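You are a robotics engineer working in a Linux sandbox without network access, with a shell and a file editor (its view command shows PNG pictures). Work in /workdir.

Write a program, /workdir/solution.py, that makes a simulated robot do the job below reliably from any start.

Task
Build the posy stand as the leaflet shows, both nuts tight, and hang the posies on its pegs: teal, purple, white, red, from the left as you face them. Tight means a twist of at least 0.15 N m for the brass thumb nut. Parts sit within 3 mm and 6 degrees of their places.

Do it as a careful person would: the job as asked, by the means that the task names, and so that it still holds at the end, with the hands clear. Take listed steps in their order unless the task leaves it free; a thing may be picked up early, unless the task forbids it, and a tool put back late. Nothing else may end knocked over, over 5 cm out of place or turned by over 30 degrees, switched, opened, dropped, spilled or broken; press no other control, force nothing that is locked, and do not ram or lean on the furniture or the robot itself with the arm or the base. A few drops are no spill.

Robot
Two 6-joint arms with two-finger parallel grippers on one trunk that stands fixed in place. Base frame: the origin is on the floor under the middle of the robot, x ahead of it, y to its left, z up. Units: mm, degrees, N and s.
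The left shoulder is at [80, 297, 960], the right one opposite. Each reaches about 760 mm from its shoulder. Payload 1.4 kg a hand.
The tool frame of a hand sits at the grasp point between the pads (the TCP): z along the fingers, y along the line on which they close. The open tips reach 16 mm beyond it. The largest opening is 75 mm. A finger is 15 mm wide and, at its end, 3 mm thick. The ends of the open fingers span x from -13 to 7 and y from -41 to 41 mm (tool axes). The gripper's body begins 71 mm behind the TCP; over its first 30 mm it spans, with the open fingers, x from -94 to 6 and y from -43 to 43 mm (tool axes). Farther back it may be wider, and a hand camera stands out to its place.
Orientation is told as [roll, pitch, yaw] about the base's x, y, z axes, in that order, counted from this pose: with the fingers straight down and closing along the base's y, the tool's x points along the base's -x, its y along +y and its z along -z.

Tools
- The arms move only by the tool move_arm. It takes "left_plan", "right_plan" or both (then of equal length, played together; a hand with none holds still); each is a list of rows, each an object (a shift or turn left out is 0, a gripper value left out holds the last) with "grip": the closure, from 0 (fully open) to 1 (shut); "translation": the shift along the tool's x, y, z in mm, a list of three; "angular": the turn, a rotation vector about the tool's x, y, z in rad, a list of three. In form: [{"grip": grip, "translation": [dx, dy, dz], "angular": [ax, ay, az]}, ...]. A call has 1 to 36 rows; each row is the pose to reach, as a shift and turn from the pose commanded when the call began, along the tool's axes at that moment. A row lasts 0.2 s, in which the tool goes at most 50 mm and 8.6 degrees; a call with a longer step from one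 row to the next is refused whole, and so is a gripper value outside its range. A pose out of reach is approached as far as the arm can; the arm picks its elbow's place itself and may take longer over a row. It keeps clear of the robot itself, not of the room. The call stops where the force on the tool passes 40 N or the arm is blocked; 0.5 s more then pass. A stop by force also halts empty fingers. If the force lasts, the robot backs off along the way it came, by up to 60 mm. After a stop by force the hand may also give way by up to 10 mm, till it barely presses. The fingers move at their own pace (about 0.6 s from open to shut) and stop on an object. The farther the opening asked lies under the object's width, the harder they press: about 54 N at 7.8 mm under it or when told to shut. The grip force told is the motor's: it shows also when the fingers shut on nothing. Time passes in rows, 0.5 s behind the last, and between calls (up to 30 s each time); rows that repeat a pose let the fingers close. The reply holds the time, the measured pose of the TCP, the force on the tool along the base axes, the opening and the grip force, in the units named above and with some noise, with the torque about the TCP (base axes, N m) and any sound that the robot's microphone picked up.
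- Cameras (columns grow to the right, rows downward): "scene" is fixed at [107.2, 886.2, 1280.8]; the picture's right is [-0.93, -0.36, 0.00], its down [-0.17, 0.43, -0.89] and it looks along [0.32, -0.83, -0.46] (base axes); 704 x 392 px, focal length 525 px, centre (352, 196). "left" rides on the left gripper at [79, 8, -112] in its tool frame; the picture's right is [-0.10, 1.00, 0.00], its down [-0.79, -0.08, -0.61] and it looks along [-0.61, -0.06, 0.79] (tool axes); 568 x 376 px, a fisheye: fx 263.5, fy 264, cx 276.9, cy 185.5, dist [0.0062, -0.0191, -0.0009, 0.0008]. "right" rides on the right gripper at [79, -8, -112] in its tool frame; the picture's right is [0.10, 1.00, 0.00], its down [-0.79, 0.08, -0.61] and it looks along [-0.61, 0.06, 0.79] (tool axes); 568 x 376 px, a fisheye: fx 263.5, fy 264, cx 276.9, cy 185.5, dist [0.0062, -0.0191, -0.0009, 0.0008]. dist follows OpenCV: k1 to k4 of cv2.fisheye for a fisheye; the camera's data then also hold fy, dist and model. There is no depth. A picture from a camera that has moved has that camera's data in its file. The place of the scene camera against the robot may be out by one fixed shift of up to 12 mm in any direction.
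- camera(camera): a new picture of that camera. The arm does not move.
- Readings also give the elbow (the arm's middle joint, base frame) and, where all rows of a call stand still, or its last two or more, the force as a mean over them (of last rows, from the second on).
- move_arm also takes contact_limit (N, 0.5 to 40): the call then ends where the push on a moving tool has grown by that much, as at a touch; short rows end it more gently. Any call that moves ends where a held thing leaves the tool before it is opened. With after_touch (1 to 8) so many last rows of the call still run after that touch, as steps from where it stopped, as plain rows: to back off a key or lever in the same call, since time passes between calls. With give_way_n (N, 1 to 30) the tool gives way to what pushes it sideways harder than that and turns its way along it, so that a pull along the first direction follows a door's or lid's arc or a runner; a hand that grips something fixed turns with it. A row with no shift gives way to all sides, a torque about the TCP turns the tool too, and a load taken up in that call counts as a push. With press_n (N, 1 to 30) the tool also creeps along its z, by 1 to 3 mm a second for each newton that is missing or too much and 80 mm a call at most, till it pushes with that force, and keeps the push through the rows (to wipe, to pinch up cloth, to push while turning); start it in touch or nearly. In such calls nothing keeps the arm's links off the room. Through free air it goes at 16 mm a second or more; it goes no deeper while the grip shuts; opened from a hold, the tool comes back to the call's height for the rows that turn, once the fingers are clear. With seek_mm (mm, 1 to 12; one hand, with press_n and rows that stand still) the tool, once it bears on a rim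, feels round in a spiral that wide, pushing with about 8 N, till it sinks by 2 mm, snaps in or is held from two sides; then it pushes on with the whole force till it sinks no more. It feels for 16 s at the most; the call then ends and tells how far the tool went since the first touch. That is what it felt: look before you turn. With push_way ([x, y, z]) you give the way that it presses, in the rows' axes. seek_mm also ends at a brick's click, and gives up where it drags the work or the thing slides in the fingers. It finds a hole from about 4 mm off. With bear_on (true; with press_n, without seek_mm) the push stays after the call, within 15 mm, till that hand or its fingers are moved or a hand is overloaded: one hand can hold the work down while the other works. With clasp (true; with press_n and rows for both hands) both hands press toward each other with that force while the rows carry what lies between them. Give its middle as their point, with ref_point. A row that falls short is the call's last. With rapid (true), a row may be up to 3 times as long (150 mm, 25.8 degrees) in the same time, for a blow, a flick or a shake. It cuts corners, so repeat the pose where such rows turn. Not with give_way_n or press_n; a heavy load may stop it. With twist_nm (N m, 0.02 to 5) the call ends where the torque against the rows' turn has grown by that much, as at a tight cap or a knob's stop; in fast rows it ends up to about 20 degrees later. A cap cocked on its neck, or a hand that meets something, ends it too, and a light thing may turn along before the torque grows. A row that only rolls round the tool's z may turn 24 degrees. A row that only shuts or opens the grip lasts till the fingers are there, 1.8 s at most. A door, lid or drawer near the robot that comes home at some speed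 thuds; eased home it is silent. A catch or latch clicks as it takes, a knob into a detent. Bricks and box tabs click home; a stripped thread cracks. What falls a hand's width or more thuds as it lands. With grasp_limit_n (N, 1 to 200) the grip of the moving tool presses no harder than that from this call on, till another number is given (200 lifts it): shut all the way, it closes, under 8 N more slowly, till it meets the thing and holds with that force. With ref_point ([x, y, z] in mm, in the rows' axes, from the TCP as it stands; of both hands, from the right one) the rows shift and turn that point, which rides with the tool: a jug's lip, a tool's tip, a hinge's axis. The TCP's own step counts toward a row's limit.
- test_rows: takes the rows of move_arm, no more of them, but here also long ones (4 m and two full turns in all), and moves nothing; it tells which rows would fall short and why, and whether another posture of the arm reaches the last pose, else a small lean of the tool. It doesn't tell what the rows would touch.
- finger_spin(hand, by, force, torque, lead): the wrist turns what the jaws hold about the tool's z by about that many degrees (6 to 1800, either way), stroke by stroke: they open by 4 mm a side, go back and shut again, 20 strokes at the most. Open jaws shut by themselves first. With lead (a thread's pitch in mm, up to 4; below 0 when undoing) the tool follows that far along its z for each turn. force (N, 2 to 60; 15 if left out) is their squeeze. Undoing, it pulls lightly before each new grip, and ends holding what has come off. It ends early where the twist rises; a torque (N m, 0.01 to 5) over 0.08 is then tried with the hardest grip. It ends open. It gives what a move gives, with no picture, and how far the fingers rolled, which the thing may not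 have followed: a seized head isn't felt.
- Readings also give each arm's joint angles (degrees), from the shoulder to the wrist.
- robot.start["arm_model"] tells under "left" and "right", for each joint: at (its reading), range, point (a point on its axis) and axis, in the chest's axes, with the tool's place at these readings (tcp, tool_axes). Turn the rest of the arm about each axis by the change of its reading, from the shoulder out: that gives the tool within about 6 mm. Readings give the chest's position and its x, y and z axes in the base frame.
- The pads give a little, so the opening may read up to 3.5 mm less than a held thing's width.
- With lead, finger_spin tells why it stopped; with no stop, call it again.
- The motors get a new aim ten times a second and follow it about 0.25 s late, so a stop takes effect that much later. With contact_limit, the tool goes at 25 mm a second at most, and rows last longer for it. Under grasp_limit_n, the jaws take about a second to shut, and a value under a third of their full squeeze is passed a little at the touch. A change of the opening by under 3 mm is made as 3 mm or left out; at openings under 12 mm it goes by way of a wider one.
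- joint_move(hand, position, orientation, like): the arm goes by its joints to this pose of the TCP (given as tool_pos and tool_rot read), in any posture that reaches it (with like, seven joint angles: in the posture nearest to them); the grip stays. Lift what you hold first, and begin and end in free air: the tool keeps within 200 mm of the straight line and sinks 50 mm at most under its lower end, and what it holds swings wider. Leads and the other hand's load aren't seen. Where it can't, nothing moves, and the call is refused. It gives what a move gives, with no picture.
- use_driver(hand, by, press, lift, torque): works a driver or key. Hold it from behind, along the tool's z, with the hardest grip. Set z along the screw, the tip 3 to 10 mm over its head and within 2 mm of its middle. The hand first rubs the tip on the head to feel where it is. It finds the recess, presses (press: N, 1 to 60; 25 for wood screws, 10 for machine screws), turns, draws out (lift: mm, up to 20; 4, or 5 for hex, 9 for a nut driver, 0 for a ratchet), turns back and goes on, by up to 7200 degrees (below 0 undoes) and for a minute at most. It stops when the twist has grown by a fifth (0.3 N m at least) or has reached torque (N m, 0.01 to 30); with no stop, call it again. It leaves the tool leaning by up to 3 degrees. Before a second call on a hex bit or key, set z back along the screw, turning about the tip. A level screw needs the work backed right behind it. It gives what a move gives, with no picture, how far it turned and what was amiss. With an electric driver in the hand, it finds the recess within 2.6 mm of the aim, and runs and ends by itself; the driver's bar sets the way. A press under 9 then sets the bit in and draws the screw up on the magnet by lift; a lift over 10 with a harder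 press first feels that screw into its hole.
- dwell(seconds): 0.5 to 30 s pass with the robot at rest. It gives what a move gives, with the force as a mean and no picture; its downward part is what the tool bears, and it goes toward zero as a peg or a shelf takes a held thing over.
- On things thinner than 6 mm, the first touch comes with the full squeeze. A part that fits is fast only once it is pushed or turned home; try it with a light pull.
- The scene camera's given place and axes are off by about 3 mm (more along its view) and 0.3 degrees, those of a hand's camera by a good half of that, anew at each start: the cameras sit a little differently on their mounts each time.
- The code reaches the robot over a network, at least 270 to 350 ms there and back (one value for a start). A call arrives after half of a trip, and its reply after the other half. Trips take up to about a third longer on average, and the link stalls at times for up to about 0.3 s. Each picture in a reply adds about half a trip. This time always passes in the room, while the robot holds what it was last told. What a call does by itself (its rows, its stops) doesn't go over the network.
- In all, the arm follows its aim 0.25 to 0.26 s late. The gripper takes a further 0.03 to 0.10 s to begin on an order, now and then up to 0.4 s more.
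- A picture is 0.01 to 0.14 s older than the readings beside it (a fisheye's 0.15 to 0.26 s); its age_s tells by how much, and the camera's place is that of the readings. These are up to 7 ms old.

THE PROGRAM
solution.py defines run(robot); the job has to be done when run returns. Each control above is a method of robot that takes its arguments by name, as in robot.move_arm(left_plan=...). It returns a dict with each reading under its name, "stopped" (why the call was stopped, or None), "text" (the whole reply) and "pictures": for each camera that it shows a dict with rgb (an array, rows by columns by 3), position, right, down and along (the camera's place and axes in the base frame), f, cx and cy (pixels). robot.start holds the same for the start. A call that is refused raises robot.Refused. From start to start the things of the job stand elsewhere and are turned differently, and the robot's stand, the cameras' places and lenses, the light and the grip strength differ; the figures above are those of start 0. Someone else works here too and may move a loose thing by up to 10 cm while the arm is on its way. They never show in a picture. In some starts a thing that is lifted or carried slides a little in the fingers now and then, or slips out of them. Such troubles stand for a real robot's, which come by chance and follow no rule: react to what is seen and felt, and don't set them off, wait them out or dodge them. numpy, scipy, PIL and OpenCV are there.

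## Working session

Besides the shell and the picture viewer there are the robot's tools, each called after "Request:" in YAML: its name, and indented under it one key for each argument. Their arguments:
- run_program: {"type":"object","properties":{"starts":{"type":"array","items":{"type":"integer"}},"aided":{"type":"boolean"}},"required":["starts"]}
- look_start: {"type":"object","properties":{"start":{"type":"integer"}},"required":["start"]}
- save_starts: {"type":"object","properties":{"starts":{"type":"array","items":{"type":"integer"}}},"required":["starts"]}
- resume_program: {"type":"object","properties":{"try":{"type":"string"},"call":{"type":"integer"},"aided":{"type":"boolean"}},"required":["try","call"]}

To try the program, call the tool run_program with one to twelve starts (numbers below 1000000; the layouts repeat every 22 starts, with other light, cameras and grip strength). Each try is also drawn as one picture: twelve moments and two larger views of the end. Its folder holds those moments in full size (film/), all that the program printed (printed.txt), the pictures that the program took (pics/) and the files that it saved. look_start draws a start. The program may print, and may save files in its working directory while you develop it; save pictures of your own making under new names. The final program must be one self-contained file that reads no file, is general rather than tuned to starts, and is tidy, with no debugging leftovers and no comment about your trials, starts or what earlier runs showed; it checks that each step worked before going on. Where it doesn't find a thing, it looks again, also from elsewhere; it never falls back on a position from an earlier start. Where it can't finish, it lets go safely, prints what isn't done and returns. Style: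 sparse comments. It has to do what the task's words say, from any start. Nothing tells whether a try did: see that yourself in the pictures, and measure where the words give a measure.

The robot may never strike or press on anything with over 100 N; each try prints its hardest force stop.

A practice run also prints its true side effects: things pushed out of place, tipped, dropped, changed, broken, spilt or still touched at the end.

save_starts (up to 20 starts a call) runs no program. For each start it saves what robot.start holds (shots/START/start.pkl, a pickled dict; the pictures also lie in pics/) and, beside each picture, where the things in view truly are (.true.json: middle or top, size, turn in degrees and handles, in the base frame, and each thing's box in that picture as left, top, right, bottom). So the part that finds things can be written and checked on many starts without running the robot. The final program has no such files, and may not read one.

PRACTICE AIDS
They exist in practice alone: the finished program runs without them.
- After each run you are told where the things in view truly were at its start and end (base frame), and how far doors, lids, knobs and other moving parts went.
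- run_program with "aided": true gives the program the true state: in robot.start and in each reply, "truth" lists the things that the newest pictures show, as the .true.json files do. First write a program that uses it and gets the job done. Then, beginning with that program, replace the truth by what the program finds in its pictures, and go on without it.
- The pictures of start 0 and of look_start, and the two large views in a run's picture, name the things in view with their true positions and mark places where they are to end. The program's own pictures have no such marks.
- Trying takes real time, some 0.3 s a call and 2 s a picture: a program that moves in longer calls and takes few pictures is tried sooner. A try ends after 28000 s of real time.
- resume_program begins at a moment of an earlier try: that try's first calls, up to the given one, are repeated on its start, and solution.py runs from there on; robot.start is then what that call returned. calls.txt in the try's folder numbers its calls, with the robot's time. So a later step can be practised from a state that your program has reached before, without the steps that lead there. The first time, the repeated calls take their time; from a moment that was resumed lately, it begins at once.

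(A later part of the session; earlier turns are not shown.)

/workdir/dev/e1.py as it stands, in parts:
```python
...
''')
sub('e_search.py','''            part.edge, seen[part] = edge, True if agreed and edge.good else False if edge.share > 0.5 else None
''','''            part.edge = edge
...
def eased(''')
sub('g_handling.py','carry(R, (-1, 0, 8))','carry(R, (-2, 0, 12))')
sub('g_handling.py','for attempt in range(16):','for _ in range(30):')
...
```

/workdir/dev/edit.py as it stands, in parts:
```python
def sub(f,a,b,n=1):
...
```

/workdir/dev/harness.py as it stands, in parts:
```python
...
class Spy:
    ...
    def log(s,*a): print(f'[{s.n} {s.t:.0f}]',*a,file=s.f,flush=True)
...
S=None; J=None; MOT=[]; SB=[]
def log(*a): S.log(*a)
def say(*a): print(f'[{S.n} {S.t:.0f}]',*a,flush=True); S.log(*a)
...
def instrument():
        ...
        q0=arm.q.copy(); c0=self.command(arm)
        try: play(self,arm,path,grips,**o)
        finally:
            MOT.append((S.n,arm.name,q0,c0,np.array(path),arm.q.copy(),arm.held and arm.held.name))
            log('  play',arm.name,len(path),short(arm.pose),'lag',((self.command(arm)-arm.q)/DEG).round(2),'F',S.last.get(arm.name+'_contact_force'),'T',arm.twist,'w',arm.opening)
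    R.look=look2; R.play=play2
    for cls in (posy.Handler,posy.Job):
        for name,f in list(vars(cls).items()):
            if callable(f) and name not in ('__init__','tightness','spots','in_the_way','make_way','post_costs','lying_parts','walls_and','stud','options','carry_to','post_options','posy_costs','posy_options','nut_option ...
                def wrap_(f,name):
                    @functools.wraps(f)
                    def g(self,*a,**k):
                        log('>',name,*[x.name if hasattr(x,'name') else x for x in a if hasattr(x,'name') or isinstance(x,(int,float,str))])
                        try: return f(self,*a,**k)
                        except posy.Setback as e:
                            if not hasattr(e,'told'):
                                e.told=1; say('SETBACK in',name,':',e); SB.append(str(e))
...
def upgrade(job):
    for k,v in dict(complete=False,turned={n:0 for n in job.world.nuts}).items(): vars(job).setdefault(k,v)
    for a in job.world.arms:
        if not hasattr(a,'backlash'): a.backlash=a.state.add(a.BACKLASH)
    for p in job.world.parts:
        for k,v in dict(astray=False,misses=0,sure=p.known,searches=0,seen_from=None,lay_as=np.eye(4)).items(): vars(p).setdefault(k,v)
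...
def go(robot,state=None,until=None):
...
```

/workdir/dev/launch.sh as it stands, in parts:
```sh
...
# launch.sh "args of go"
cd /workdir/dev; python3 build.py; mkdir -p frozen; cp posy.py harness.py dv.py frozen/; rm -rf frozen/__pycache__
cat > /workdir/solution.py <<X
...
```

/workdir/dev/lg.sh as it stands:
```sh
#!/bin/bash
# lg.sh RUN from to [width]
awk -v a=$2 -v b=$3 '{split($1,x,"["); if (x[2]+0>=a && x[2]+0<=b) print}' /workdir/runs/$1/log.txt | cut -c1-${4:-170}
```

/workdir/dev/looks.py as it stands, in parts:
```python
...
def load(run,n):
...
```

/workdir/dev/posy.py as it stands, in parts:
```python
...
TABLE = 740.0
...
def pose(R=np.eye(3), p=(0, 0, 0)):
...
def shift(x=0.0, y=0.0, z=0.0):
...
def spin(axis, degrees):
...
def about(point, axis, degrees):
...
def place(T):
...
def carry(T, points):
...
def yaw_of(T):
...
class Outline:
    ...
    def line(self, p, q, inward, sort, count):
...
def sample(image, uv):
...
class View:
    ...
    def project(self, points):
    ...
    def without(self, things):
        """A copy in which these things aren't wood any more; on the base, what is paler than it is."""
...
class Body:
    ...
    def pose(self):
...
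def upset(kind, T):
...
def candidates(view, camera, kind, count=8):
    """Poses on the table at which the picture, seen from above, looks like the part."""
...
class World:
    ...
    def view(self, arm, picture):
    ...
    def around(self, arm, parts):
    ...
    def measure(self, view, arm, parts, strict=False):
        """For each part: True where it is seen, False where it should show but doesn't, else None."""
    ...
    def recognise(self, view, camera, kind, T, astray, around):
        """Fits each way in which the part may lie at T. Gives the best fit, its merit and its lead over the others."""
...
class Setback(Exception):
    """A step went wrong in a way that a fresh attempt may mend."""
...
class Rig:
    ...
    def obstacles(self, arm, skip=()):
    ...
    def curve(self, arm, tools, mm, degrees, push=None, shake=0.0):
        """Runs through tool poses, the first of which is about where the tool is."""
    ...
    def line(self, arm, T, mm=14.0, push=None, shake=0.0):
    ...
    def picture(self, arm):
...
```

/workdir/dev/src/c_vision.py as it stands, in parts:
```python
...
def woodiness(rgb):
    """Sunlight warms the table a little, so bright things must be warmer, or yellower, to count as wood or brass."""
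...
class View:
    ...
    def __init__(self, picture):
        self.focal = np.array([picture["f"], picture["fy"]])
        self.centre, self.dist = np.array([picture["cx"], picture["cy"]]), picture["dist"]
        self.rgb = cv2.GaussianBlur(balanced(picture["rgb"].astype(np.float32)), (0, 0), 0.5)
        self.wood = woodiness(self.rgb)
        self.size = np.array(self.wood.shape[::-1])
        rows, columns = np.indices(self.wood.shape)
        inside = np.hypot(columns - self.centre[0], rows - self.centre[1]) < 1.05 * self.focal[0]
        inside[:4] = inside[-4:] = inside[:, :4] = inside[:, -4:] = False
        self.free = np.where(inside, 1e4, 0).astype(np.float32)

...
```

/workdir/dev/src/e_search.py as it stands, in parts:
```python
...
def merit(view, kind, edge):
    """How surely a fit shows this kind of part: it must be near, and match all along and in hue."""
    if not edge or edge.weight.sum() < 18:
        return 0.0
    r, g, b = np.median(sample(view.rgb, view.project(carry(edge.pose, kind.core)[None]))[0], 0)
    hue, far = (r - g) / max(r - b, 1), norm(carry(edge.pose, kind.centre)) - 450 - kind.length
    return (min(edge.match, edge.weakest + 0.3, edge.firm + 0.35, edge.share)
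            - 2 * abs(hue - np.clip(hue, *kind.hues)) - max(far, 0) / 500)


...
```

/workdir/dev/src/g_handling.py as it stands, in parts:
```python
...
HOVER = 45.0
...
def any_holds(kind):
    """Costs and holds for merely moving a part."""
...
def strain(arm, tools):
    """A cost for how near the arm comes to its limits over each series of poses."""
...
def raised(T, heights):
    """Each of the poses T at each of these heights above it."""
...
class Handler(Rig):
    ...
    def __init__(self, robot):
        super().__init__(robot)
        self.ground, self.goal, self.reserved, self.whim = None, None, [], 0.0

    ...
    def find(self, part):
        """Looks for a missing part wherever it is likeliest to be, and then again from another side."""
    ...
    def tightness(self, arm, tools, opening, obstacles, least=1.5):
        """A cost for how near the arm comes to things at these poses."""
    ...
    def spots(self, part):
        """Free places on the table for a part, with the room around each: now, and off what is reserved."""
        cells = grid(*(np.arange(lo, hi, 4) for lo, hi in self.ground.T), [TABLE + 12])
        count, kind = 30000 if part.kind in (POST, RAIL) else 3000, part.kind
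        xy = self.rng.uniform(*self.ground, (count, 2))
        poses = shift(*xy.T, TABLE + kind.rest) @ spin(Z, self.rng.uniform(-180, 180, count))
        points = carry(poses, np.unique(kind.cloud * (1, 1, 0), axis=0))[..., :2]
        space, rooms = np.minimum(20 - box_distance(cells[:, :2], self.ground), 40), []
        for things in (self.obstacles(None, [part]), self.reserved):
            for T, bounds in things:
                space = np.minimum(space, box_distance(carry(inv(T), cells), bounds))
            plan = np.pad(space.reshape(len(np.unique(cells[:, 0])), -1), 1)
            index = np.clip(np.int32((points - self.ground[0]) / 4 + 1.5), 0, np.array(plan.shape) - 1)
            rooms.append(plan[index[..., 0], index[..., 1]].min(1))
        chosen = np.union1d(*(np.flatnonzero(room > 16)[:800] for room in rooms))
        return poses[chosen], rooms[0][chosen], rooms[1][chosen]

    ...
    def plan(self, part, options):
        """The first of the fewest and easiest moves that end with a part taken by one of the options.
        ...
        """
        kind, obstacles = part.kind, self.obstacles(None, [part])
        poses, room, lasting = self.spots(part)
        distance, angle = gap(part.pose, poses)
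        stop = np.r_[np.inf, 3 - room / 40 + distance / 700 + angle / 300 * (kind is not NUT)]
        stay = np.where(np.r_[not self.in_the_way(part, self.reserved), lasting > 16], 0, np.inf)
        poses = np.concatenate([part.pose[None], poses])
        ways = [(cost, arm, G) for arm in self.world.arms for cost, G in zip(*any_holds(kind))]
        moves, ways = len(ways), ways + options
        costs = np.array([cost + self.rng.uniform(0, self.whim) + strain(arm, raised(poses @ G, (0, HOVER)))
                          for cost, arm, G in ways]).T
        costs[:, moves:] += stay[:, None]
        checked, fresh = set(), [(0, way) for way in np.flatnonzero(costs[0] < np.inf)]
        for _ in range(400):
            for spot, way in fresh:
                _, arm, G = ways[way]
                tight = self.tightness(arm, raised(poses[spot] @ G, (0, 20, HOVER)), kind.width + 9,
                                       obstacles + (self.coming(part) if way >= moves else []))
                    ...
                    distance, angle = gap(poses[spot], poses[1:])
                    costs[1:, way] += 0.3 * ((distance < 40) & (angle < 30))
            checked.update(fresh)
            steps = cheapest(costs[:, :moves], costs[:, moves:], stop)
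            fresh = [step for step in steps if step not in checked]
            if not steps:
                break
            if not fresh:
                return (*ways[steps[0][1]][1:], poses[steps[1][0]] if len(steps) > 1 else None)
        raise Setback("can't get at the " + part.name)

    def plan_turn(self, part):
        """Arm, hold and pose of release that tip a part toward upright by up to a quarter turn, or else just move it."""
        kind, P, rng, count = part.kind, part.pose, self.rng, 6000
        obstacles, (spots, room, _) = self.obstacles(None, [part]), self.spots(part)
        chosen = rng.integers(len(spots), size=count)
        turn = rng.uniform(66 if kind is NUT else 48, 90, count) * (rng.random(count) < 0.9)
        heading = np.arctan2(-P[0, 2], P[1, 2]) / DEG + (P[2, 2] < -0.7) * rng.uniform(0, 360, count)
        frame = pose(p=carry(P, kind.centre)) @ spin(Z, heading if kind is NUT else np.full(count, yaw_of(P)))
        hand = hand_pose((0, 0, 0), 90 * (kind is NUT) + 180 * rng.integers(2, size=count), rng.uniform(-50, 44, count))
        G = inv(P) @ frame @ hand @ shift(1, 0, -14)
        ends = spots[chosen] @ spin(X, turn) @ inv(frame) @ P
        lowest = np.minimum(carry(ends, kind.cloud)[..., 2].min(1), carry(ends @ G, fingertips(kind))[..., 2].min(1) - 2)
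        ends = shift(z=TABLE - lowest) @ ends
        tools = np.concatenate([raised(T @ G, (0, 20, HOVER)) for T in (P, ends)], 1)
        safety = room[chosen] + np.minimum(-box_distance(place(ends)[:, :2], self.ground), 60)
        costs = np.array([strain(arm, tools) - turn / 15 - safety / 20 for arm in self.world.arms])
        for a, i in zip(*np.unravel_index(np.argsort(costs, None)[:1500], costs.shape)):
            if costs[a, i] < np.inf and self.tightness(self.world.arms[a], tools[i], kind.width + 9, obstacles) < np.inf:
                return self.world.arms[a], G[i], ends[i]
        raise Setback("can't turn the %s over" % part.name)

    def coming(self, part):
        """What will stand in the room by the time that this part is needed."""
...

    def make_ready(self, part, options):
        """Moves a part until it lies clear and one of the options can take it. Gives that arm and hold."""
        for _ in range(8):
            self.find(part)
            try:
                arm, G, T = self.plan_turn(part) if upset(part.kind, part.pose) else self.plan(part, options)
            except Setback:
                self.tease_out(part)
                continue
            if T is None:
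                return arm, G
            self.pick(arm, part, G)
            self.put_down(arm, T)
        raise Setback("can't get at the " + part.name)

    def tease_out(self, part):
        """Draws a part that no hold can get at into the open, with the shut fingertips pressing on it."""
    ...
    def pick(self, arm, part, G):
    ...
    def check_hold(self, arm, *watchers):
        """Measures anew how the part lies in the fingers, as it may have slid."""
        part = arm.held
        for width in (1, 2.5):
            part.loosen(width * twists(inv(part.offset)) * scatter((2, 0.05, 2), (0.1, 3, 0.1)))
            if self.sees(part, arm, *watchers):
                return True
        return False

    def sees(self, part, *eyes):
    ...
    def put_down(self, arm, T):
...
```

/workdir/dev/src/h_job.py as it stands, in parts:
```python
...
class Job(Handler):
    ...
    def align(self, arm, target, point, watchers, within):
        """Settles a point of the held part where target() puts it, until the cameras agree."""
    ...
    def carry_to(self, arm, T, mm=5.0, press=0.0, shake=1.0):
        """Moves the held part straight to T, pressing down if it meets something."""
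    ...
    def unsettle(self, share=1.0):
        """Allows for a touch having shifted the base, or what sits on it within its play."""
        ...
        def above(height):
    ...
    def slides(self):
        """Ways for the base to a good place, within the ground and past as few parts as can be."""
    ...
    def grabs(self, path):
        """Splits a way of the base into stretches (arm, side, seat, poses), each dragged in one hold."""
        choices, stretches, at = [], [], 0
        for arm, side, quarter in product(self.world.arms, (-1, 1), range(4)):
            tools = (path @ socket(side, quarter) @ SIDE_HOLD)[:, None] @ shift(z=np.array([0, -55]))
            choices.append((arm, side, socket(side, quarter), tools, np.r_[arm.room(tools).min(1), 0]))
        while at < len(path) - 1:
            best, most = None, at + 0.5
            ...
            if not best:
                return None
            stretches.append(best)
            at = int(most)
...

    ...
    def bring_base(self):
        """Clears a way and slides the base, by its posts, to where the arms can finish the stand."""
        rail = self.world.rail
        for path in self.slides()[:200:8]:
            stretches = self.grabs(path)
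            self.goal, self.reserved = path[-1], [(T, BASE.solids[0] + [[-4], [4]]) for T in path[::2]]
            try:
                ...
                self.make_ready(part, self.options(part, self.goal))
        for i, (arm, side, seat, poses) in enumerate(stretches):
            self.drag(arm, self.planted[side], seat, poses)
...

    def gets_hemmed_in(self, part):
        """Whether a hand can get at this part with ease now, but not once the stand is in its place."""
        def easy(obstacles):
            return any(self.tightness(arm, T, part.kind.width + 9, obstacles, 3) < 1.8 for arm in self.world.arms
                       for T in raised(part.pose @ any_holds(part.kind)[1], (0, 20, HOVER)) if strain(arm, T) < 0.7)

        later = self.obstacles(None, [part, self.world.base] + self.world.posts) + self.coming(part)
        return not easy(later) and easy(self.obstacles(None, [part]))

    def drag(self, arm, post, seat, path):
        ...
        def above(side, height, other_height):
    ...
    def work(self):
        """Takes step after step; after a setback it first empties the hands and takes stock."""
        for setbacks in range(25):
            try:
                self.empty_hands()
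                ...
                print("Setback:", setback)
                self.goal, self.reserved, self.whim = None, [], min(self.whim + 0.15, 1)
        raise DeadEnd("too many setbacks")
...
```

```bash
cd /workdir/dev; export OMP_NUM_THREADS=1 OPENBLAS_NUM_THREADS=1; ./lg.sh 042_start250 32 80 150 | grep look; cat looks.py; cat > r2.py <<'E'
# r2.py RUN "n.." name index : why a known part is not made sure
from looks import *
run=[r.split('/')[-1] for r in glob.glob('/workdir/runs/*'+sys.argv[1])][-1]; kind=globals()[sys.argv[3]]
for n in sys.argv[2].split():
    w,arm,pic=load(run,n); v=w.view(arm,pic); w.measure(v,arm,[p for p in w.parts if p.known]); cam=arm.camera.pose
    parts=[p for p in w.parts if p.kind is kind and not p.sure]
    v2=v.without([(k,U) for k,U in w.around(arm,parts) if k.length>=kind.length])
    for T in candidates(v2,cam,kind):
        e,worth,lead=w.recognise(v2,cam,kind,T,any(p.astray for p in parts),w.around(arm,parts))
        if e and e.match>0.5:
            P=cam@e.pose; r,g,b=np.median(sample(v.rgb,v.project(carry(e.pose,kind.core)[None]))[0],0)
            print(n,carry(P,kind.middle).round(),'yaw %.0f'%yaw_of(P),f'worth {worth:.2f} lead {lead:.2f} match {e.match:.2f} weakest {e.weakest:.2f} firm {e.firm:.2f} share {e.share:.2f} hue {(r-g)/max(r-b,1):.2f} dist {norm(place(e.pose)):.0f}')
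E
python3 r2.py 042_start250 "$(ls ../runs/042_start250/looks | grep json | sed 's/.json//' | sort -n | awk '$1>20&&$1<75' | tr '\n' ' ')" POST
```

```text
[35 138] look left base+0.86/0.65 post+1.00/1.00 post+0.86/0.73 2.5s
[38 146] look left post+1.00/1.00 post+0.91/0.79 2.8s
[41 154] look left base+0.83/0.60 post+0.99/0.98 post+0.87/0.76 2.2s
[44 161] look left base+0.70/0.34 post+0.99/0.97 post+0.88/0.55 2.6s
[48 174] look right teal+0.82/0.73 purple+0.91/0.82 2.1s
[51 183] look right base+0.97/0.91 teal+0.95/0.92 red+1.00/1.00 1.8s
[55 195] look left rail+0.99/0.93 post+0.85/0.82 2.3s
[59 206] look right base+0.73/0.44 rail+0.99/0.97 post+0.88/0.83 purple+0.79/0.76 white+0.93/0.88 red+0.95/0.91 nut+0.69/0.67 nut+0.89/0.78 2.7s
[63 220] look left base+0.92/0.65 rail+0.90/0.71 post+0.96/0.75 teal+0.69/0.70 red!0.54/0.59 3.2s
[66 227] look left base+0.95/0.85 rail+0.96/0.94 post+0.99/0.97 teal+0.81/0.84 red!0.42/0.53 4.2s
[70 246] look right base+0.94/0.84 rail+0.97/0.84 red+1.00/1.00 nut+0.94/0.87 nut+0.98/0.96 3.3s
[73 255] look right base+0.79/0.75 rail+0.92/0.77 teal+1.00/1.00 red+0.98/0.94 3.9s
[76 264] look right base+0.90/0.82 teal+0.97/0.95 purple+1.00/1.00 white+0.98/0.96 red+0.98/0.96 nut+0.76/0.71 nut+1.00/1.00 3.5s
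[80 279] look left base+0.69/0.44 rail+1.00/0.99 post+0.94/0.82 2.9s
# python3 looks.py RUN "n1 n2:part:zoom ..." cols
from dv import *
import sys
from sheet import sheet
def load(run,n):
    before,name,pic,png=pickle.load(open(f'/workdir/runs/{run}/looks/{n}.pkl','rb')); pic['rgb']=cv2.imdecode(png,1)
    w=pickle.loads(before); arm=getattr(w,name)
    for a in w.arms:
        if not hasattr(a,'backlash'): a.backlash=a.state.add(a.BACKLASH)
    for p in w.parts:
        for k,v in dict(astray=False,misses=0,sure=p.known,searches=0,seen_from=None,lay_as=np.eye(4)).items(): vars(p).setdefault(k,v)
    return w,arm,pic
if __name__=='__main__':
    ims=[]
    for a in sys.argv[2].split():
        n,*z=a.split(':'); w,arm,pic=load(sys.argv[1],n); v=w.view(arm,pic); seen=w.observe(v,arm)
        if z:
            x,y,sc=map(int,z[:3]); im=overlay(w,arm,v,pic['rgb'],sc) if len(z)<4 else cv2.resize(pic['rgb'][:,:,::-1],None,fx=sc,fy=sc,interpolation=cv2.INTER_CUBIC)
            im=np.pad(im,((400,400),(500,500),(0,0)))[y*sc+400-282:y*sc+400+282,x*sc+500-426:x*sc+500+426].copy()
        else: im=overlay(w,arm,v,pic['rgb'],1.5)
        cv2.putText(im,n+arm.name[0],(5,20),0,0.7,(0,255,255),2); ims.append(im)
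    sheet(ims,int(sys.argv[3]) if len(sys.argv)>3 else 2,'/workdir/view/a.png')
21 [583. 336. 751.] yaw 24 worth 0.75 lead 0.16 match 0.90 weakest 0.79 firm 0.87 share 1.00 hue 0.23 dist 683
21 [582. 335. 751.] yaw 24 worth 0.75 lead 0.15 match 0.90 weakest 0.80 firm 0.88 share 1.00 hue 0.23 dist 683
21 [500. 548. 758.] yaw 84 worth 0.21 lead 0.07 match 0.64 weakest 0.44 firm 0.44 share 1.00 hue 0.31 dist 797
21 [502. 542. 756.] yaw 85 worth 0.20 lead 0.11 match 0.62 weakest 0.53 firm 0.47 share 1.00 hue 0.33 dist 794
21 [585. 340. 748.] yaw 24 worth 0.74 lead 0.16 match 0.90 weakest 0.80 firm 0.87 share 1.00 hue 0.28 dist 690
21 [499. 543. 760.] yaw 83 worth 0.20 lead 0.03 match 0.62 weakest 0.44 firm 0.43 share 1.00 hue 0.31 dist 791
21 [702. 562. 756.] yaw 81 worth -0.01 lead 0.00 match 0.60 weakest 0.44 firm 0.68 share 1.00 hue 0.38 dist 894
23 [592. 346. 742.] yaw 22 worth 0.87 lead 0.13 match 0.87 weakest 0.71 firm 0.81 share 0.99 hue 0.33 dist 602
23 [590. 342. 745.] yaw 23 worth 0.84 lead 0.11 match 0.84 weakest 0.61 firm 0.78 share 0.99 hue 0.34 dist 597
23 [505. 540. 754.] yaw 85 worth 0.52 lead 0.04 match 0.76 weakest 0.66 firm 0.80 share 1.00 hue 0.25 dist 696
23 [586. 335. 750.] yaw 24 worth 0.84 lead 0.11 match 0.84 weakest 0.61 firm 0.78 share 0.99 hue 0.36 dist 585
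23 [593. 347. 741.] yaw 22 worth 0.88 lead 0.15 match 0.88 weakest 0.74 firm 0.85 share 0.98 hue 0.35 dist 606
23 [506. 538. 753.] yaw -94 worth 0.48 lead 0.05 match 0.73 weakest 0.41 firm 0.57 share 1.00 hue 0.24 dist 896
23 [504. 536. 755.] yaw 86 worth 0.49 lead 0.01 match 0.71 weakest 0.63 firm 0.79 share 1.00 hue 0.26 dist 692
23 [594. 350. 739.] yaw 22 worth 0.89 lead 0.15 match 0.89 weakest 0.68 firm 0.85 share 0.98 hue 0.34 dist 610
25 [590. 339. 747.] yaw 24 worth 0.91 lead 0.19 match 0.91 weakest 0.74 firm 0.89 share 0.97 hue 0.28 dist 540
25 [597. 347. 743.] yaw 23 worth 0.88 lead 0.13 match 0.88 weakest 0.72 firm 0.87 share 0.97 hue 0.30 dist 552
25 [588. 336. 749.] yaw 24 worth 0.90 lead 0.14 match 0.90 weakest 0.72 firm 0.89 share 0.97 hue 0.28 dist 536
25 [597. 347. 742.] yaw 23 worth 0.91 lead 0.13 match 0.91 weakest 0.77 firm 0.89 share 0.97 hue 0.34 dist 552
25 [595. 346. 743.] yaw 23 worth 0.91 lead 0.16 match 0.91 weakest 0.72 firm 0.89 share 0.97 hue 0.34 dist 550
35 [598. 338. 745.] yaw -157 worth 0.25 lead -0.10 match 0.86 weakest 0.45 firm 0.69 share 0.69 hue -0.02 dist 328
35 [598. 338. 745.] yaw -157 worth 0.24 lead -0.10 match 0.86 weakest 0.45 firm 0.70 share 0.69 hue -0.02 dist 328
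35 [585. 334. 749.] yaw 25 worth 0.19 lead 0.08 match 0.85 weakest 0.70 firm 0.73 share 0.60 hue -0.00 dist 193
35 [588. 334. 747.] yaw 25 worth 0.22 lead 0.09 match 0.87 weakest 0.73 firm 0.75 share 0.62 hue 0.00 dist 196
35 [609. 340. 741.] yaw 22 worth 0.09 lead 0.09 match 0.90 weakest 0.70 firm 0.30 share 0.72 hue -0.08 dist 198
35 [645. 491. 743.] yaw -1 worth 0.51 lead 0.00 match 0.52 weakest 0.21 firm 0.31 share 1.00 hue 0.35 dist 246
35 [602. 338. 743.] yaw 23 worth 0.19 lead 0.13 match 0.95 weakest 0.91 firm 0.84 share 0.65 hue -0.03 dist 196
38 [585. 335. 751.] yaw 24 worth 0.17 lead 0.25 match 0.92 weakest 0.75 firm 0.80 share 1.00 hue -0.17 dist 216
38 [585. 335. 751.] yaw 24 worth 0.17 lead 0.26 match 0.92 weakest 0.75 firm 0.80 share 1.00 hue -0.17 dist 216
38 [585. 335. 751.] yaw 24 worth 0.17 lead 0.27 match 0.92 weakest 0.75 firm 0.80 share 1.00 hue -0.17 dist 215
38 [639. 487. 747.] yaw -0 worth 0.10 lead 0.02 match 0.65 weakest 0.38 firm 0.54 share 0.67 hue -0.08 dist 200
38 [585. 335. 751.] yaw 24 worth 0.17 lead 0.27 match 0.92 weakest 0.75 firm 0.80 share 1.00 hue -0.17 dist 216
38 [585. 335. 750.] yaw 24 worth 0.15 lead 0.23 match 0.90 weakest 0.71 firm 0.70 share 1.00 hue -0.17 dist 217
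38 [640. 488. 746.] yaw -1 worth 0.13 lead 0.01 match 0.66 weakest 0.38 firm 0.54 share 0.66 hue -0.07 dist 202
38 [585. 335. 751.] yaw 24 worth 0.16 lead 0.48 match 0.91 weakest 0.75 firm 0.75 share 1.00 hue -0.17 dist 216
41 [585. 335. 750.] yaw 24 worth 0.19 lead 0.21 match 0.90 weakest 0.67 firm 0.81 share 1.00 hue -0.16 dist 198
41 [585. 335. 750.] yaw 24 worth 0.19 lead 0.23 match 0.90 weakest 0.67 firm 0.85 share 1.00 hue -0.16 dist 198
41 [586. 335. 750.] yaw 24 worth 0.16 lead 0.20 match 0.87 weakest 0.67 firm 0.82 share 1.00 hue -0.16 dist 199
41 [585. 335. 750.] yaw 24 worth 0.15 lead 0.20 match 0.86 weakest 0.78 firm 0.81 share 1.00 hue -0.16 dist 198
41 [641. 493. 745.] yaw -2 worth 0.50 lead 0.05 match 0.53 weakest 0.20 firm 0.37 share 0.86 hue 0.38 dist 305
41 [586. 335. 750.] yaw 24 worth 0.16 lead 0.20 match 0.87 weakest 0.85 firm 0.82 share 1.00 hue -0.15 dist 199
41 [585. 335. 750.] yaw 24 worth 0.16 lead 0.20 match 0.87 weakest 0.67 firm 0.82 share 1.00 hue -0.16 dist 198
44 [585. 336. 751.] yaw 24 worth 0.23 lead 0.23 match 0.87 weakest 0.66 firm 0.57 share 1.00 hue -0.12 dist 213
44 [585. 336. 751.] yaw 24 worth 0.23 lead 0.23 match 0.87 weakest 0.66 firm 0.57 share 1.00 hue -0.12 dist 213
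44 [585. 336. 751.] yaw 24 worth 0.22 lead 0.22 match 0.87 weakest 0.66 firm 0.57 share 1.00 hue -0.12 dist 212
44 [585. 335. 751.] yaw 24 worth 0.23 lead 0.23 match 0.87 weakest 0.66 firm 0.57 share 1.00 hue -0.12 dist 214
44 [585. 336. 751.] yaw 24 worth 0.24 lead 0.24 match 0.88 weakest 0.66 firm 0.57 share 1.00 hue -0.12 dist 213
44 [585. 335. 751.] yaw 24 worth 0.23 lead 0.40 match 0.87 weakest 0.66 firm 0.57 share 1.00 hue -0.12 dist 213
44 [641. 489. 744.] yaw 179 worth 0.07 lead -0.01 match 0.62 weakest 0.22 firm 0.52 share 0.57 hue -0.03 dist 348
44 [643. 489. 744.] yaw 179 worth 0.12 lead -0.03 match 0.64 weakest 0.22 firm 0.53 share 0.57 hue -0.00 dist 351
55 [516. 557. 746.] yaw -101 worth 0.47 lead 0.12 match 0.58 weakest 0.18 firm 0.36 share 1.00 hue 0.19 dist 549
55 [509. 550. 752.] yaw -102 worth 0.45 lead 0.01 match 0.57 weakest 0.18 firm 0.33 share 1.00 hue 0.18 dist 540
55 [521. 553. 742.] yaw -97 worth 0.39 lead 0.04 match 0.51 weakest 0.09 firm 0.20 share 0.99 hue 0.37 dist 545
63 [590. 336. 742.] yaw 24 worth -0.36 lead 0.16 match 0.84 weakest 0.50 firm 0.24 share 0.55 hue -0.26 dist 229
63 [592. 335. 737.] yaw 25 worth -0.36 lead 0.17 match 0.82 weakest 0.33 firm 0.20 share 0.60 hue -0.26 dist 236
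63 [592. 335. 738.] yaw 25 worth -0.33 lead 0.17 match 0.84 weakest 0.33 firm 0.25 share 0.59 hue -0.26 dist 235
63 [591. 336. 740.] yaw 24 worth -0.36 lead 0.13 match 0.81 weakest 0.43 firm 0.22 share 0.55 hue -0.26 dist 229
63 [592. 335. 738.] yaw 25 worth -0.33 lead 0.17 match 0.84 weakest 0.33 firm 0.25 share 0.59 hue -0.26 dist 234
63 [560. 320. 737.] yaw -156 worth -0.49 lead 0.06 match 0.64 weakest 0.11 firm 0.08 share 0.52 hue -0.25 dist 217
63 [594. 335. 737.] yaw -157 worth -0.44 lead -0.14 match 0.68 weakest 0.17 firm 0.12 share 0.59 hue -0.26 dist 237
66 [586. 338. 751.] yaw 23 worth -0.11 lead 0.25 match 0.77 weakest 0.51 firm 0.69 share 1.00 hue -0.24 dist 267
66 [586. 338. 751.] yaw 24 worth -0.11 lead 0.32 match 0.77 weakest 0.51 firm 0.69 share 1.00 hue -0.24 dist 267
66 [586. 338. 751.] yaw 23 worth -0.13 lead 0.24 match 0.76 weakest 0.51 firm 0.69 share 1.00 hue -0.24 dist 267
66 [586. 338. 751.] yaw 24 worth -0.11 lead 0.35 match 0.77 weakest 0.51 firm 0.69 share 1.00 hue -0.24 dist 268
66 [586. 338. 751.] yaw 23 worth -0.11 lead 0.23 match 0.77 weakest 0.51 firm 0.69 share 1.00 hue -0.24 dist 267
66 [586. 338. 751.] yaw 24 worth -0.10 lead 0.35 match 0.78 weakest 0.51 firm 0.69 share 1.00 hue -0.24 dist 268
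73 [ 516. -359.  757.] yaw 179 worth 0.51 lead 0.03 match 0.52 weakest 0.21 firm 0.32 share 0.77 hue 0.50 dist 240
73 [ 514. -359.  758.] yaw 179 worth 0.50 lead 0.02 match 0.53 weakest 0.20 firm 0.33 share 0.76 hue 0.50 dist 238
```

```bash
cd /workdir/dev; export OMP_NUM_THREADS=1 OPENBLAS_NUM_THREADS=1; python3 lk.py "042_start250/38:r 042_start250/66:r 042_start250/38:b 042_start250/25:r" 2 1.2; python3 - <<'E'
from looks import *
for n in (38,41,66,25):
    w,arm,pic=load('042_start250',n); v=w.view(arm,pic)
    for p in w.posts:
        uv=v.project(carry(inv(arm.camera.pose)@p.pose,POST.core)[None])
        print(n,np.median(sample(pic['rgb'].astype('f'),uv)[0],0),np.median(sample(v.rgb,uv)[0],0))
E
```

```text
38 [179.1  129.14  79.62] [166.89 129.57  85.49]
38 [254.51 251.19 183.26] [237.76 252.02 155.46]
41 [224.17 167.1  106.2 ] [207.6  167.87 114.37]
41 [254.56 246.08 192.96] [235.77 247.41 160.51]
66 [254.7  218.47 148.8 ] [236.06 219.7  152.54]
66 [254.58 254.88 218.11] [236.17 256.43 152.69]
25 [79.57 50.11 29.21] [74.52 50.82 32.22]
25 [137.56 103.78  67.09] [131.17 109.35  78.7 ]
```

View /workdir/view/a.png

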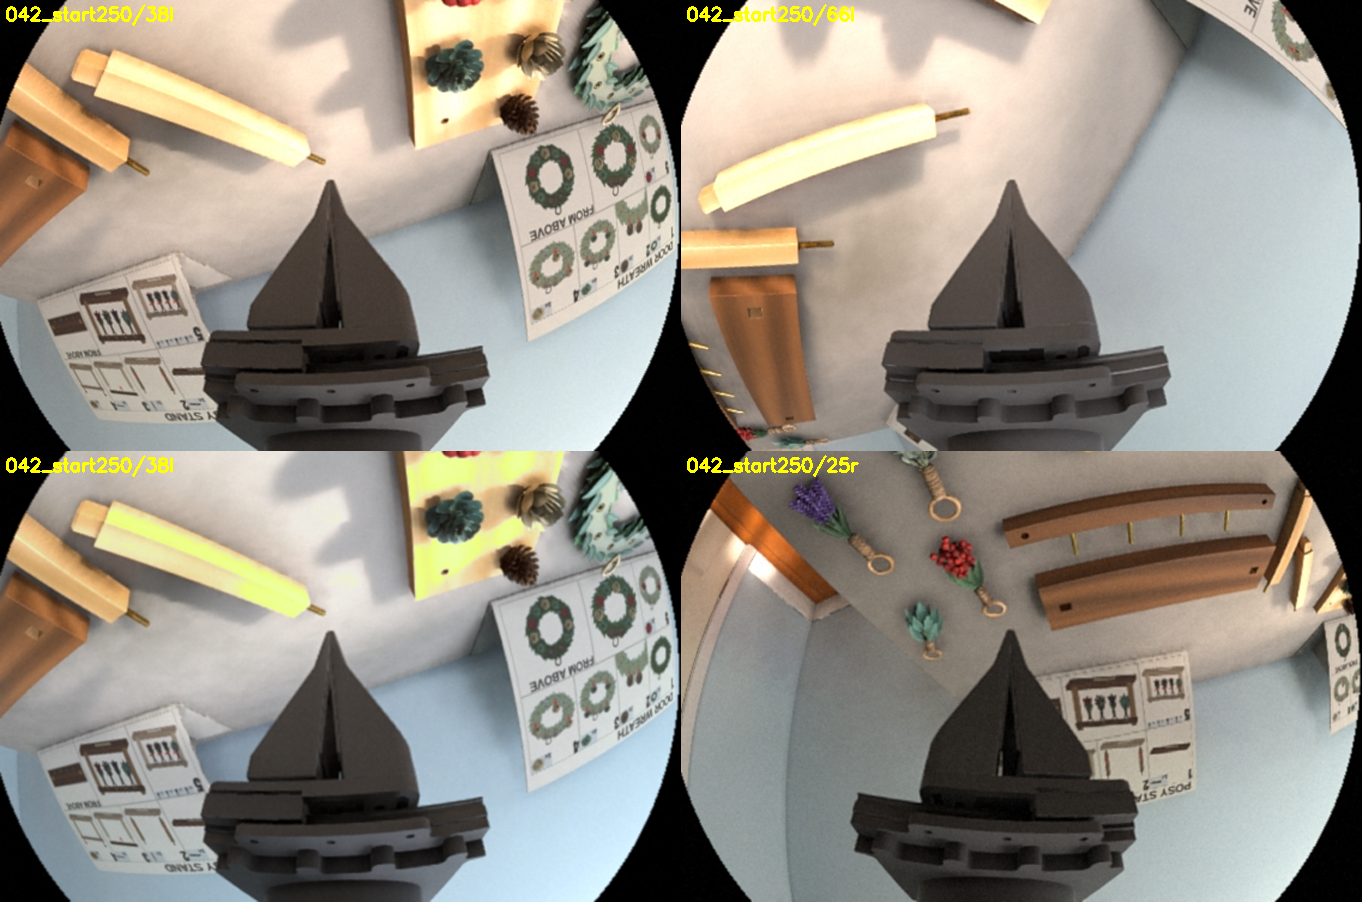

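```bash
cd /workdir/dev; ./lg.sh 042_start244 266 296 150 | grep -v "> \(gets\|slides\|grabs\|confirm\|inspect\)"; grep -n "slipped\|left the tool" ../runs/042_*/log.txt | cut -c1-140
```

```text
[266 615] look left base+1.00/1.00 post+0.95/0.86 post+1.00/1.00 0.4s
[266 615] STEP bring_base
[266 615] > bring_base
[266 615] > tease_out rail
[268 637]   play right 58 [ 271.1 -387.5 1010.4    0.    -9.6  -19.3] lag [-0.43 -0.22  0.2  -0.26 -0.07  0.28] F [1.0, -0.4, 0.5] T 0.02 w 0.0
[269 639]   play left 2 [558.8  97.6 845.4   1.7 -79.6  -2.1] lag [-0.14 -0.07 -0.02 -0.32  0.19 -0.08] F [-0.3, -0.3, -0.3] T 0.0 w 0.0
[271 653]   play left 59 [376.3 -13.5 820.6  -1.5   6.3  47.8] lag [ 0.02 -0.5   0.22 -0.1  -0.12 -0.12] F [0.9, -0.9, -0.3] T -0.03 w 0.0
[272 653] look left base+0.76/0.60 rail+0.91/0.78 post+1.00/1.00 red+0.95/0.90 nut+0.72/0.65 0.4s
[273 658]   play left 14 [375.7 -13.1 791.1  -1.8   6.4  47.7] lag [ 0.06 -0.04  0.18 -0.31  0.08 -0.18] F [-0.7, -0.3, -0.2] T 0.01 w 0.0
[274 661]   play left 13 [374.5 -11.  776.3  -1.5   6.   47.9] lag [ 0.09  1.56  0.36 -0.9   0.73 -0.04] F [0.3, 0.6, 4.2] T -0.03 w 0.0
[275 665]   play left 16 [404.8 -20.1 763.8  -0.6   5.8  48.1] lag [-0.06  0.48 -0.51  0.22  0.4  -0.16] F [-1.0, 0.6, -0.5] T 0.05 w 0.0
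[276 668]   play left 8 [404.9 -19.5 805.6  -0.3   5.9  48.3] lag [-0.06 -0.48  0.07 -0.07  0.03  0.01] F [4.0, -3.0, -0.7] T 0.01 w 0.0
[277 674]   play left 26 [ 271.3  389.8 1009.9   -0.2  -10.    20.5] lag [ 0.01 -0.3   0.16 -0.09  0.07  0.45] F [1.2, 0.2, 0.8] T 0.05 w 0.0
[278 675]   play right 2 [ 270.  -388.3 1010.1    0.3   -9.8  -19.9] lag [ 0.04  0.08 -0.09 -0.09 -0.28  0.24] F [1.0, 0.2, 0.7] T 0.0 w 0.0
[279 681]   play right 22 [389.9 -35.8 860.1   2.9  -8.2  10.5] lag [-0.06  0.53 -0.42  0.05  0.26 -0.22] F [-1.0, -0.7, 0.1] T 0.04 w 0.0
[280 681] look right base+0.79/0.52 post+1.00/1.00 teal+0.90/0.86 red+0.96/0.93 1.3s
[280 681]    rail known [386. -14. 750.] yaw -98 tilt 89 | true ([395.0, -16.0, 768.0], -98.0, 90)
[281 684]   play right 2 [389.9 -36.4 859.6   2.8  -8.2  10.5] lag [-0.07  0.52 -0.39  0.04  0.24 -0.13] F [-1.0, -1.1, 0.0] T 0.0 w 0.0
[282 687]   play right 10 [ 416.3 -128.5  843.9    2.5  -21.5   28. ] lag [-0.17 -0.49  0.46 -0.51  0.13 -0.17] F [0.2, 0.8, -0.3] T -0.01 w 0.0
[283 687] look right base+0.81/0.57 rail+0.94/0.72 post+0.99/0.98 teal+0.88/0.76 red+0.95/0.87 nut+1.00/1.00 1.5s
[283 687]    rail sure [387. -14. 750.] yaw -98 tilt 89 | true ([395.0, -16.0, 768.0], -98.0, 90)
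[283 687] > plan_turn rail
[283 687] > pick left rail
[284 696]   play right 18 [ 270.9 -390.  1010.     0.2  -10.   -19.9] lag [-0.18 -0.11 -0.    0.08 -0.03  0.04] F [0.3, -0.1, -0.4] T 0.0 w 0.0
[285 698]   play left 2 [ 270.1  390.  1009.6   -0.2  -10.2   20.2] lag [-0.15  0.19 -0.3   0.15  0.19  0.  ] F [0.8, -0.1, 1.2] T -0.02 w 44.7
[287 708]   play left 38 [388.8  -9.5 810.5   0.1 -13.5 -97.5] lag [-0.16  0.25  0.06 -0.26 -0.05  0.17] F [-0.3, 0.3, 0.9] T 0.01 w 44.7
[288 708] look left base+0.90/0.80 rail+0.88/0.63 post+0.99/0.98 teal!0.52/0.58 red+0.89/0.85 nut+0.91/0.87 nut+0.88/0.84 0.4s
[289 710]   play left 2 [388.8  -9.3 810.6   0.1 -13.4 -97.5] lag [-0.16  0.25  0.06 -0.26 -0.05  0.17] F [-0.1, 1.5, 0.0] T 0.04 w 44.7
[290 713]   play left 12 [386.1 -11.  790.3  -0.3 -13.5 -97.8] lag [ 0.05 -0.13 -0.12  0.    0.02  0.1 ] F [-0.6, 0.7, 0.4] T 0.0 w 44.7
[291 717]   play left 14 [386.1 -11.4 764.   -0.2 -13.6 -97.9] lag [ 0.07  0.09 -0.18 -0.03  0.08  0.09] F [-0.6, 0.3, 0.0] T 0.0 w 44.7
[292 719]   play left 2 [387.2 -11.9 765.3   0.  -13.6 -97.9] lag [ 0.06  0.13  0.06 -0.15 -0.04  0.12] F [0.0, 0.3, 0.8] T 0.02 w 21.3
[293 722]   play left 10 [386.5 -11.2 805.8  -0.4 -13.3 -97.6] lag [ 0.04 -0.99 -0.12 -0.15  0.02  0.16] F [1.0, 0.0, -1.9] T -0.01 w 21.3
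[293 722] > put_down left
[294 724] STOPPED stopped in row 7 (left hand): the held thing left the tool; the commanded pose is now the measured one
[294 724]   play left 63 [388.4 -30.  817.9   2.9 -17.7 -99.7] lag [0. 0. 0. 0. 0. 0.] F [-1.5, 1.6, -0.4] T -0.03 w 0.0
[294 724] SETBACK in put_down : the rail slipped out
[294 724] > review
[294 724] > expect post post
[295 732]   play left 35 [ 271.   390.1 1010.4    0.2  -10.1   19.9] lag [ 0.23 -0.11  0.09 -0.05 -0.14  0.06] F [-0.1, 0.7, 0.0] T 0.0 w 0.0
[296 734]   play right 2 [ 270.9 -390.1 1010.3    0.2  -10.1  -19.9] lag [-0.19 -0.04  0.01  0.1  -0.04  0.04] F [0.2, 0.1, 0.2] T 0.01 w 0.0
../runs/042_start244/log.txt:389:[294 724] STOPPED stopped in row 7 (left hand): the held thing left the tool; the commanded pose is now the
../runs/042_start244/log.txt:391:[294 724] SETBACK in put_down : the rail slipped out
../runs/042_start247/log.txt:277:[203 552] STOPPED stopped in row 36 (left hand): the held thing left the tool; the commanded pose is now th
../runs/042_start247/log.txt:279:[203 552] SETBACK in put_down : the post slipped out
```

```bash
cd /workdir/dev; export OMP_NUM_THREADS=1 OPENBLAS_NUM_THREADS=1; python3 - <<'E'
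from edit import sub
sub('c_vision.py',"""        self.wood = woodiness(self.rgb)
""","""        self.wood, self.burnt = woodiness(self.rgb), np.float32(picture["rgb"][..., 0] > 245)
""")
sub('e_search.py','''    """How surely a fit shows this kind of part: it must be near, and match all along and in hue."""''',
'''    """How surely a fit shows this kind of part: it must be near, and match all along and, unless burnt out, in hue."""''')
sub('e_search.py',"""    r, g, b = np.median(sample(view.rgb, view.project(carry(edge.pose, kind.core)[None]))[0], 0)
    hue, far = (r - g) / max(r - b, 1), norm(carry(edge.pose, kind.centre)) - 450 - kind.length
    return (min(edge.match, edge.weakest + 0.3, edge.firm + 0.35, edge.share)
            - 2 * abs(hue - np.clip(hue, *kind.hues)) - max(far, 0) / 500)
""","""    uv = view.project(carry(edge.pose, kind.core)[None])
    r, g, b = np.median(sample(view.rgb, uv)[0], 0)
    hue, far = (r - g) / max(r - b, 1), norm(carry(edge.pose, kind.centre)) - 450 - kind.length
    off_hue = max(hue - kind.hues[1], (kind.hues[0] - hue) * (sample(view.burnt, uv).mean() < 0.3), 0)
    return min(edge.match, edge.weakest + 0.3, edge.firm + 0.35, edge.share) - 2 * off_hue - max(far, 0) / 500
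""")
sub('g_handling.py',"self.ground, self.goal, self.reserved, self.whim = None, None, [], 0.0","self.ground, self.goal, self.reserved, self.setbacks = None, None, [], 0")
sub('g_handling.py',"""        xy = self.rng.uniform(*self.ground, (count, 2))
        poses = shift(*xy.T, TABLE + kind.rest) @ spin(Z, self.rng.uniform(-180, 180, count))
""","""        rng = np.random.default_rng(self.setbacks)
        xy = rng.uniform(*self.ground, (count, 2))
        poses = shift(*xy.T, TABLE + kind.rest) @ spin(Z, rng.uniform(-180, 180, count))
""")
sub('g_handling.py',"""        moves, ways = len(ways), ways + options
        costs = np.array([cost + self.rng.uniform(0, self.whim) + strain""","""        moves, ways, whim = len(ways), ways + options, min(0.15 * self.setbacks, 1)
        costs = np.array([cost + self.rng.uniform(0, whim) + strain""")
sub('g_handling.py','''        raise Setback("can't turn the %s over" % part.name)
''','''        return None
''')
sub('g_handling.py','''    def make_ready(self, part, options):
        """Moves a part until it lies clear and one of the options can take it. Gives that arm and hold."""
        for _ in range(8):
            self.find(part)
            try:
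                arm, G, T = self.plan_turn(part) if upset(part.kind, part.pose) else self.plan(part, options)
            except Setback:
                self.tease_out(part)
                continue
            if T is None:
                return arm, G
            self.pick(arm, part, G)
            self.put_down(arm, T)
        raise Setback("can't get at the " + part.name)
''','''    def graspable(self, part, obstacles, effort=np.inf):
        return any(strain(arm, T) < 0.4 * effort and self.tightness(arm, T, part.kind.width + 9, obstacles) < effort
                   for arm in self.world.arms for T in raised(part.pose @ any_holds(part.kind)[1], (0, 20, HOVER)))

    def free_up(self, part):
        """Gets a part to lie the right way up where a hand can take it."""
        for _ in range(8):
            self.find(part)
            wrong_way = upset(part.kind, part.pose)
            if not wrong_way and self.graspable(part, self.obstacles(None, [part])):
                return
            turn = wrong_way and self.plan_turn(part)
            if turn:
                self.move(part, *turn)
            else:
                self.tease_out(part)
        raise Setback("can't get at the " + part.name)

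    def make_ready(self, part, options):
        """Moves a part until it lies clear and one of the options can take it. Gives that arm and hold."""
        for _ in range(6):
            self.free_up(part)
            arm, G, T = self.plan(part, options)
            if T is None:
                return arm, G
            self.move(part, arm, G, T)
        raise Setback("can't get a good hold on the " + part.name)

    def move(self, part, arm, G, T):
        self.pick(arm, part, G)
        self.put_down(arm, T)
''')
sub('g_handling.py','''                return (*ways[steps[0][1]][1:], poses[steps[1][0]] if len(steps) > 1 else None)
        raise Setback("can't get at the " + part.name)''','''                return (*ways[steps[0][1]][1:], poses[steps[1][0]] if len(steps) > 1 else None)
        raise Setback("can't get a good hold on the " + part.name)''')
sub('h_job.py','''        def easy(obstacles):
            return any(self.tightness(arm, T, part.kind.width + 9, obstacles, 3) < 1.8 for arm in self.world.arms
                       for T in raised(part.pose @ any_holds(part.kind)[1], (0, 20, HOVER)) if strain(arm, T) < 0.7)

        later = self.obstacles(None, [part, self.world.base] + self.world.posts) + self.coming(part)
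        return not easy(later) and easy(self.obstacles(None, [part]))
''','''        later = self.obstacles(None, [part, self.world.base] + self.world.posts) + self.coming(part)
        return not self.graspable(part, later, 1.6) and self.graspable(part, self.obstacles(None, [part]), 1.6)
''')
sub('h_job.py','''        rail = self.world.rail
        for path in self.slides()''','''        rail = self.world.rail
        self.free_up(rail)
        for path in self.slides()''')
sub('h_job.py',"for i, (arm, side, seat, poses) in enumerate(stretches):","for arm, side, seat, poses in stretches:")
sub('h_job.py',"        for setbacks in range(25):\n","        while self.setbacks < 25:\n")
sub('h_job.py',"self.goal, self.reserved, self.whim = None, [], min(self.whim + 0.15, 1)","self.goal, self.reserved, self.setbacks = None, [], self.setbacks + 1")
sub('h_job.py','''        part = arm.held
        for press, allowed in ((1, 1.5), (2, 1.5), (4, 2), (4, 2.5)):
''','''        """The last few millimetres may be left to the part's weight."""
        part = arm.held
        for press, allowed in ((1, 1.5), (2, 2), (3, 8)):
''')
s=open('harness.py').read()
s=s.replace("dict(complete=False,","dict(setbacks=0,complete=False,").replace("'tightness','spots',","'tightness','graspable','move','spots',")
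s+='''
def trials(robot,state,methods,N=8):
    rng=np.random.default_rng(0)
    def insert(self,arm,above,point,watchers,within=1.0,press=0.0):
        part=arm.held; self.unsettle(); self.check_hold(arm,*watchers); res={m:[] for m in methods}
        for k in range(N):
            err=pose(p=np.r_[rng.normal(0,0.4,2),0])
            for m in methods:
                way=carry(spin(Z,yaw_of(self.world.base.pose)+45+90*k),X)
                def at(off,lean,h): T=above(h); return err@pose(p=off*way)@about(carry(T,point),np.cross(Z,way),lean)@T
                try:
                    if m=='old':
                        self.align(arm,lambda:at(0,0,4.5),point,watchers,within); self.carry_to(arm,at(0,0,-8),3,press)
                    else:
                        back,fwd,L,dip,mm=m
                        self.align(arm,lambda:at(-back,L,4.5),point,watchers,1.5)
                        W=[part.pose,at(-back,L,-dip),at(fwd,L,-dip-1.5),at(0,L/3,-8)]
                        self.curve(arm,np.array(W)@inv(part.offset),mm,1.5,shake=1.0)
                except Setback as e: say('skip',e); continue
                self.unsettle(2); self.check_hold(arm,*watchers)
                d=(carry(part.pose,point)-carry(above(0),point)); res[m].append(round(d[2],1)); log('TRIAL',m,k,d.round(1),[(t['centre'],t['yaw'],t['tilt']) for t in S.truth if 'stand base' in t['name']])
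                self.line(arm,arm.pose,shake=1.0)
                self.carry_to(arm,above(9),2,shake=1); self.unsettle(3); self.sees(part,arm,*watchers)
        for m in methods: say(m,res[m])
        raise Until
    posy.Job.insert=insert
    go(robot,state)
'''
open('harness.py','w').write(s)
E
python3 build.py; python3 r2.py 042_start250 "38 66" POST | head -3
./launch.sh ",'042_start243/state_38',['old',(4,5,6,2,2),(3,4,8,2,2)],6" trials
```

```text
38 [585. 335. 751.] yaw 24 worth 0.92 lead 0.25 match 0.92 weakest 0.75 firm 0.80 share 1.00 hue -0.17 dist 216
38 [585. 335. 751.] yaw 24 worth 0.92 lead 0.26 match 0.92 weakest 0.75 firm 0.80 share 1.00 hue -0.17 dist 216
38 [585. 335. 751.] yaw 24 worth 0.92 lead 0.27 match 0.92 weakest 0.75 firm 0.80 share 1.00 hue -0.17 dist 215
```

Request:
resume_program:
  try: "042_start243"
  call: 38
  aided: true

```text
start 243: the program ran to its end; ended at 668 s after 238 calls; force stops 0; side effects: ps post is still touched; picture: runs/043_start243/film.png
truly, at the start (base frame, mm): stand base middle [490.0, -48.0, 753.0], turned -78.0 degrees; square post middle [444.0, 153.0, 751.0], turned -86.0 degrees; square post middle [541.0, 263.0, 751.0], turned -70.0 degrees; peg rail middle [315.0, -35.0, 751.0], turned -88.0 degrees; teal posy middle [469.0, -340.0, 751.0], turned -86.0 degrees; purple posy middle [292.0, -374.0, 751.0], turned -100.0 degrees; white posy middle [288.0, -268.0, 751.0], turned -86.0 degrees; red posy middle [508.0, -263.0, 751.0], turned -83.0 degrees; brass thumb nut middle [252.0, -126.0, 747.0], turned -176.0 degrees; brass thumb nut middle [184.0, -80.0, 747.0], turned -174.0 degrees
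truly, at the end (base frame, mm): stand base middle [490.0, -47.0, 753.0], turned -78.0 degrees; square post middle [517.0, -181.0, 885.0], turned -169.0 degrees; square post middle [541.0, 263.0, 751.0], turned -70.0 degrees; peg rail middle [315.0, -35.0, 751.0], turned -88.0 degrees; teal posy middle [469.0, -340.0, 751.0], turned -86.0 degrees; purple posy middle [292.0, -374.0, 751.0], turned -100.0 degrees; white posy middle [288.0, -268.0, 751.0], turned -86.0 degrees; red posy middle [508.0, -263.0, 751.0], turned -83.0 degrees; brass thumb nut middle [252.0, -126.0, 747.0], turned -176.0 degrees; brass thumb nut middle [184.0, -80.0, 747.0], turned -174.0 degrees; posy stand leaflet middle [787.0, 32.0, 873.0], turned -92.0 degrees
[276 667] old [np.float64(-0.5), np.float64(1.2), np.float64(1.4), np.float64(1.6), np.float64(-6.7), np.float64(-0.3)]
[276 667] (4, 5, 6, 2, 2) [np.float64(1.5), np.float64(0.4), np.float64(-0.3), np.float64(-0.3), np.float64(-7.8), np.float64(-6.3)]
[276 667] (3, 4, 8, 2, 2) [np.float64(-0.1), np.float64(-3.7), np.float64(-6.7), np.float64(1.4), np.float64(0.1), np.float64(0.7)]
[276 667] END cpu 47
```

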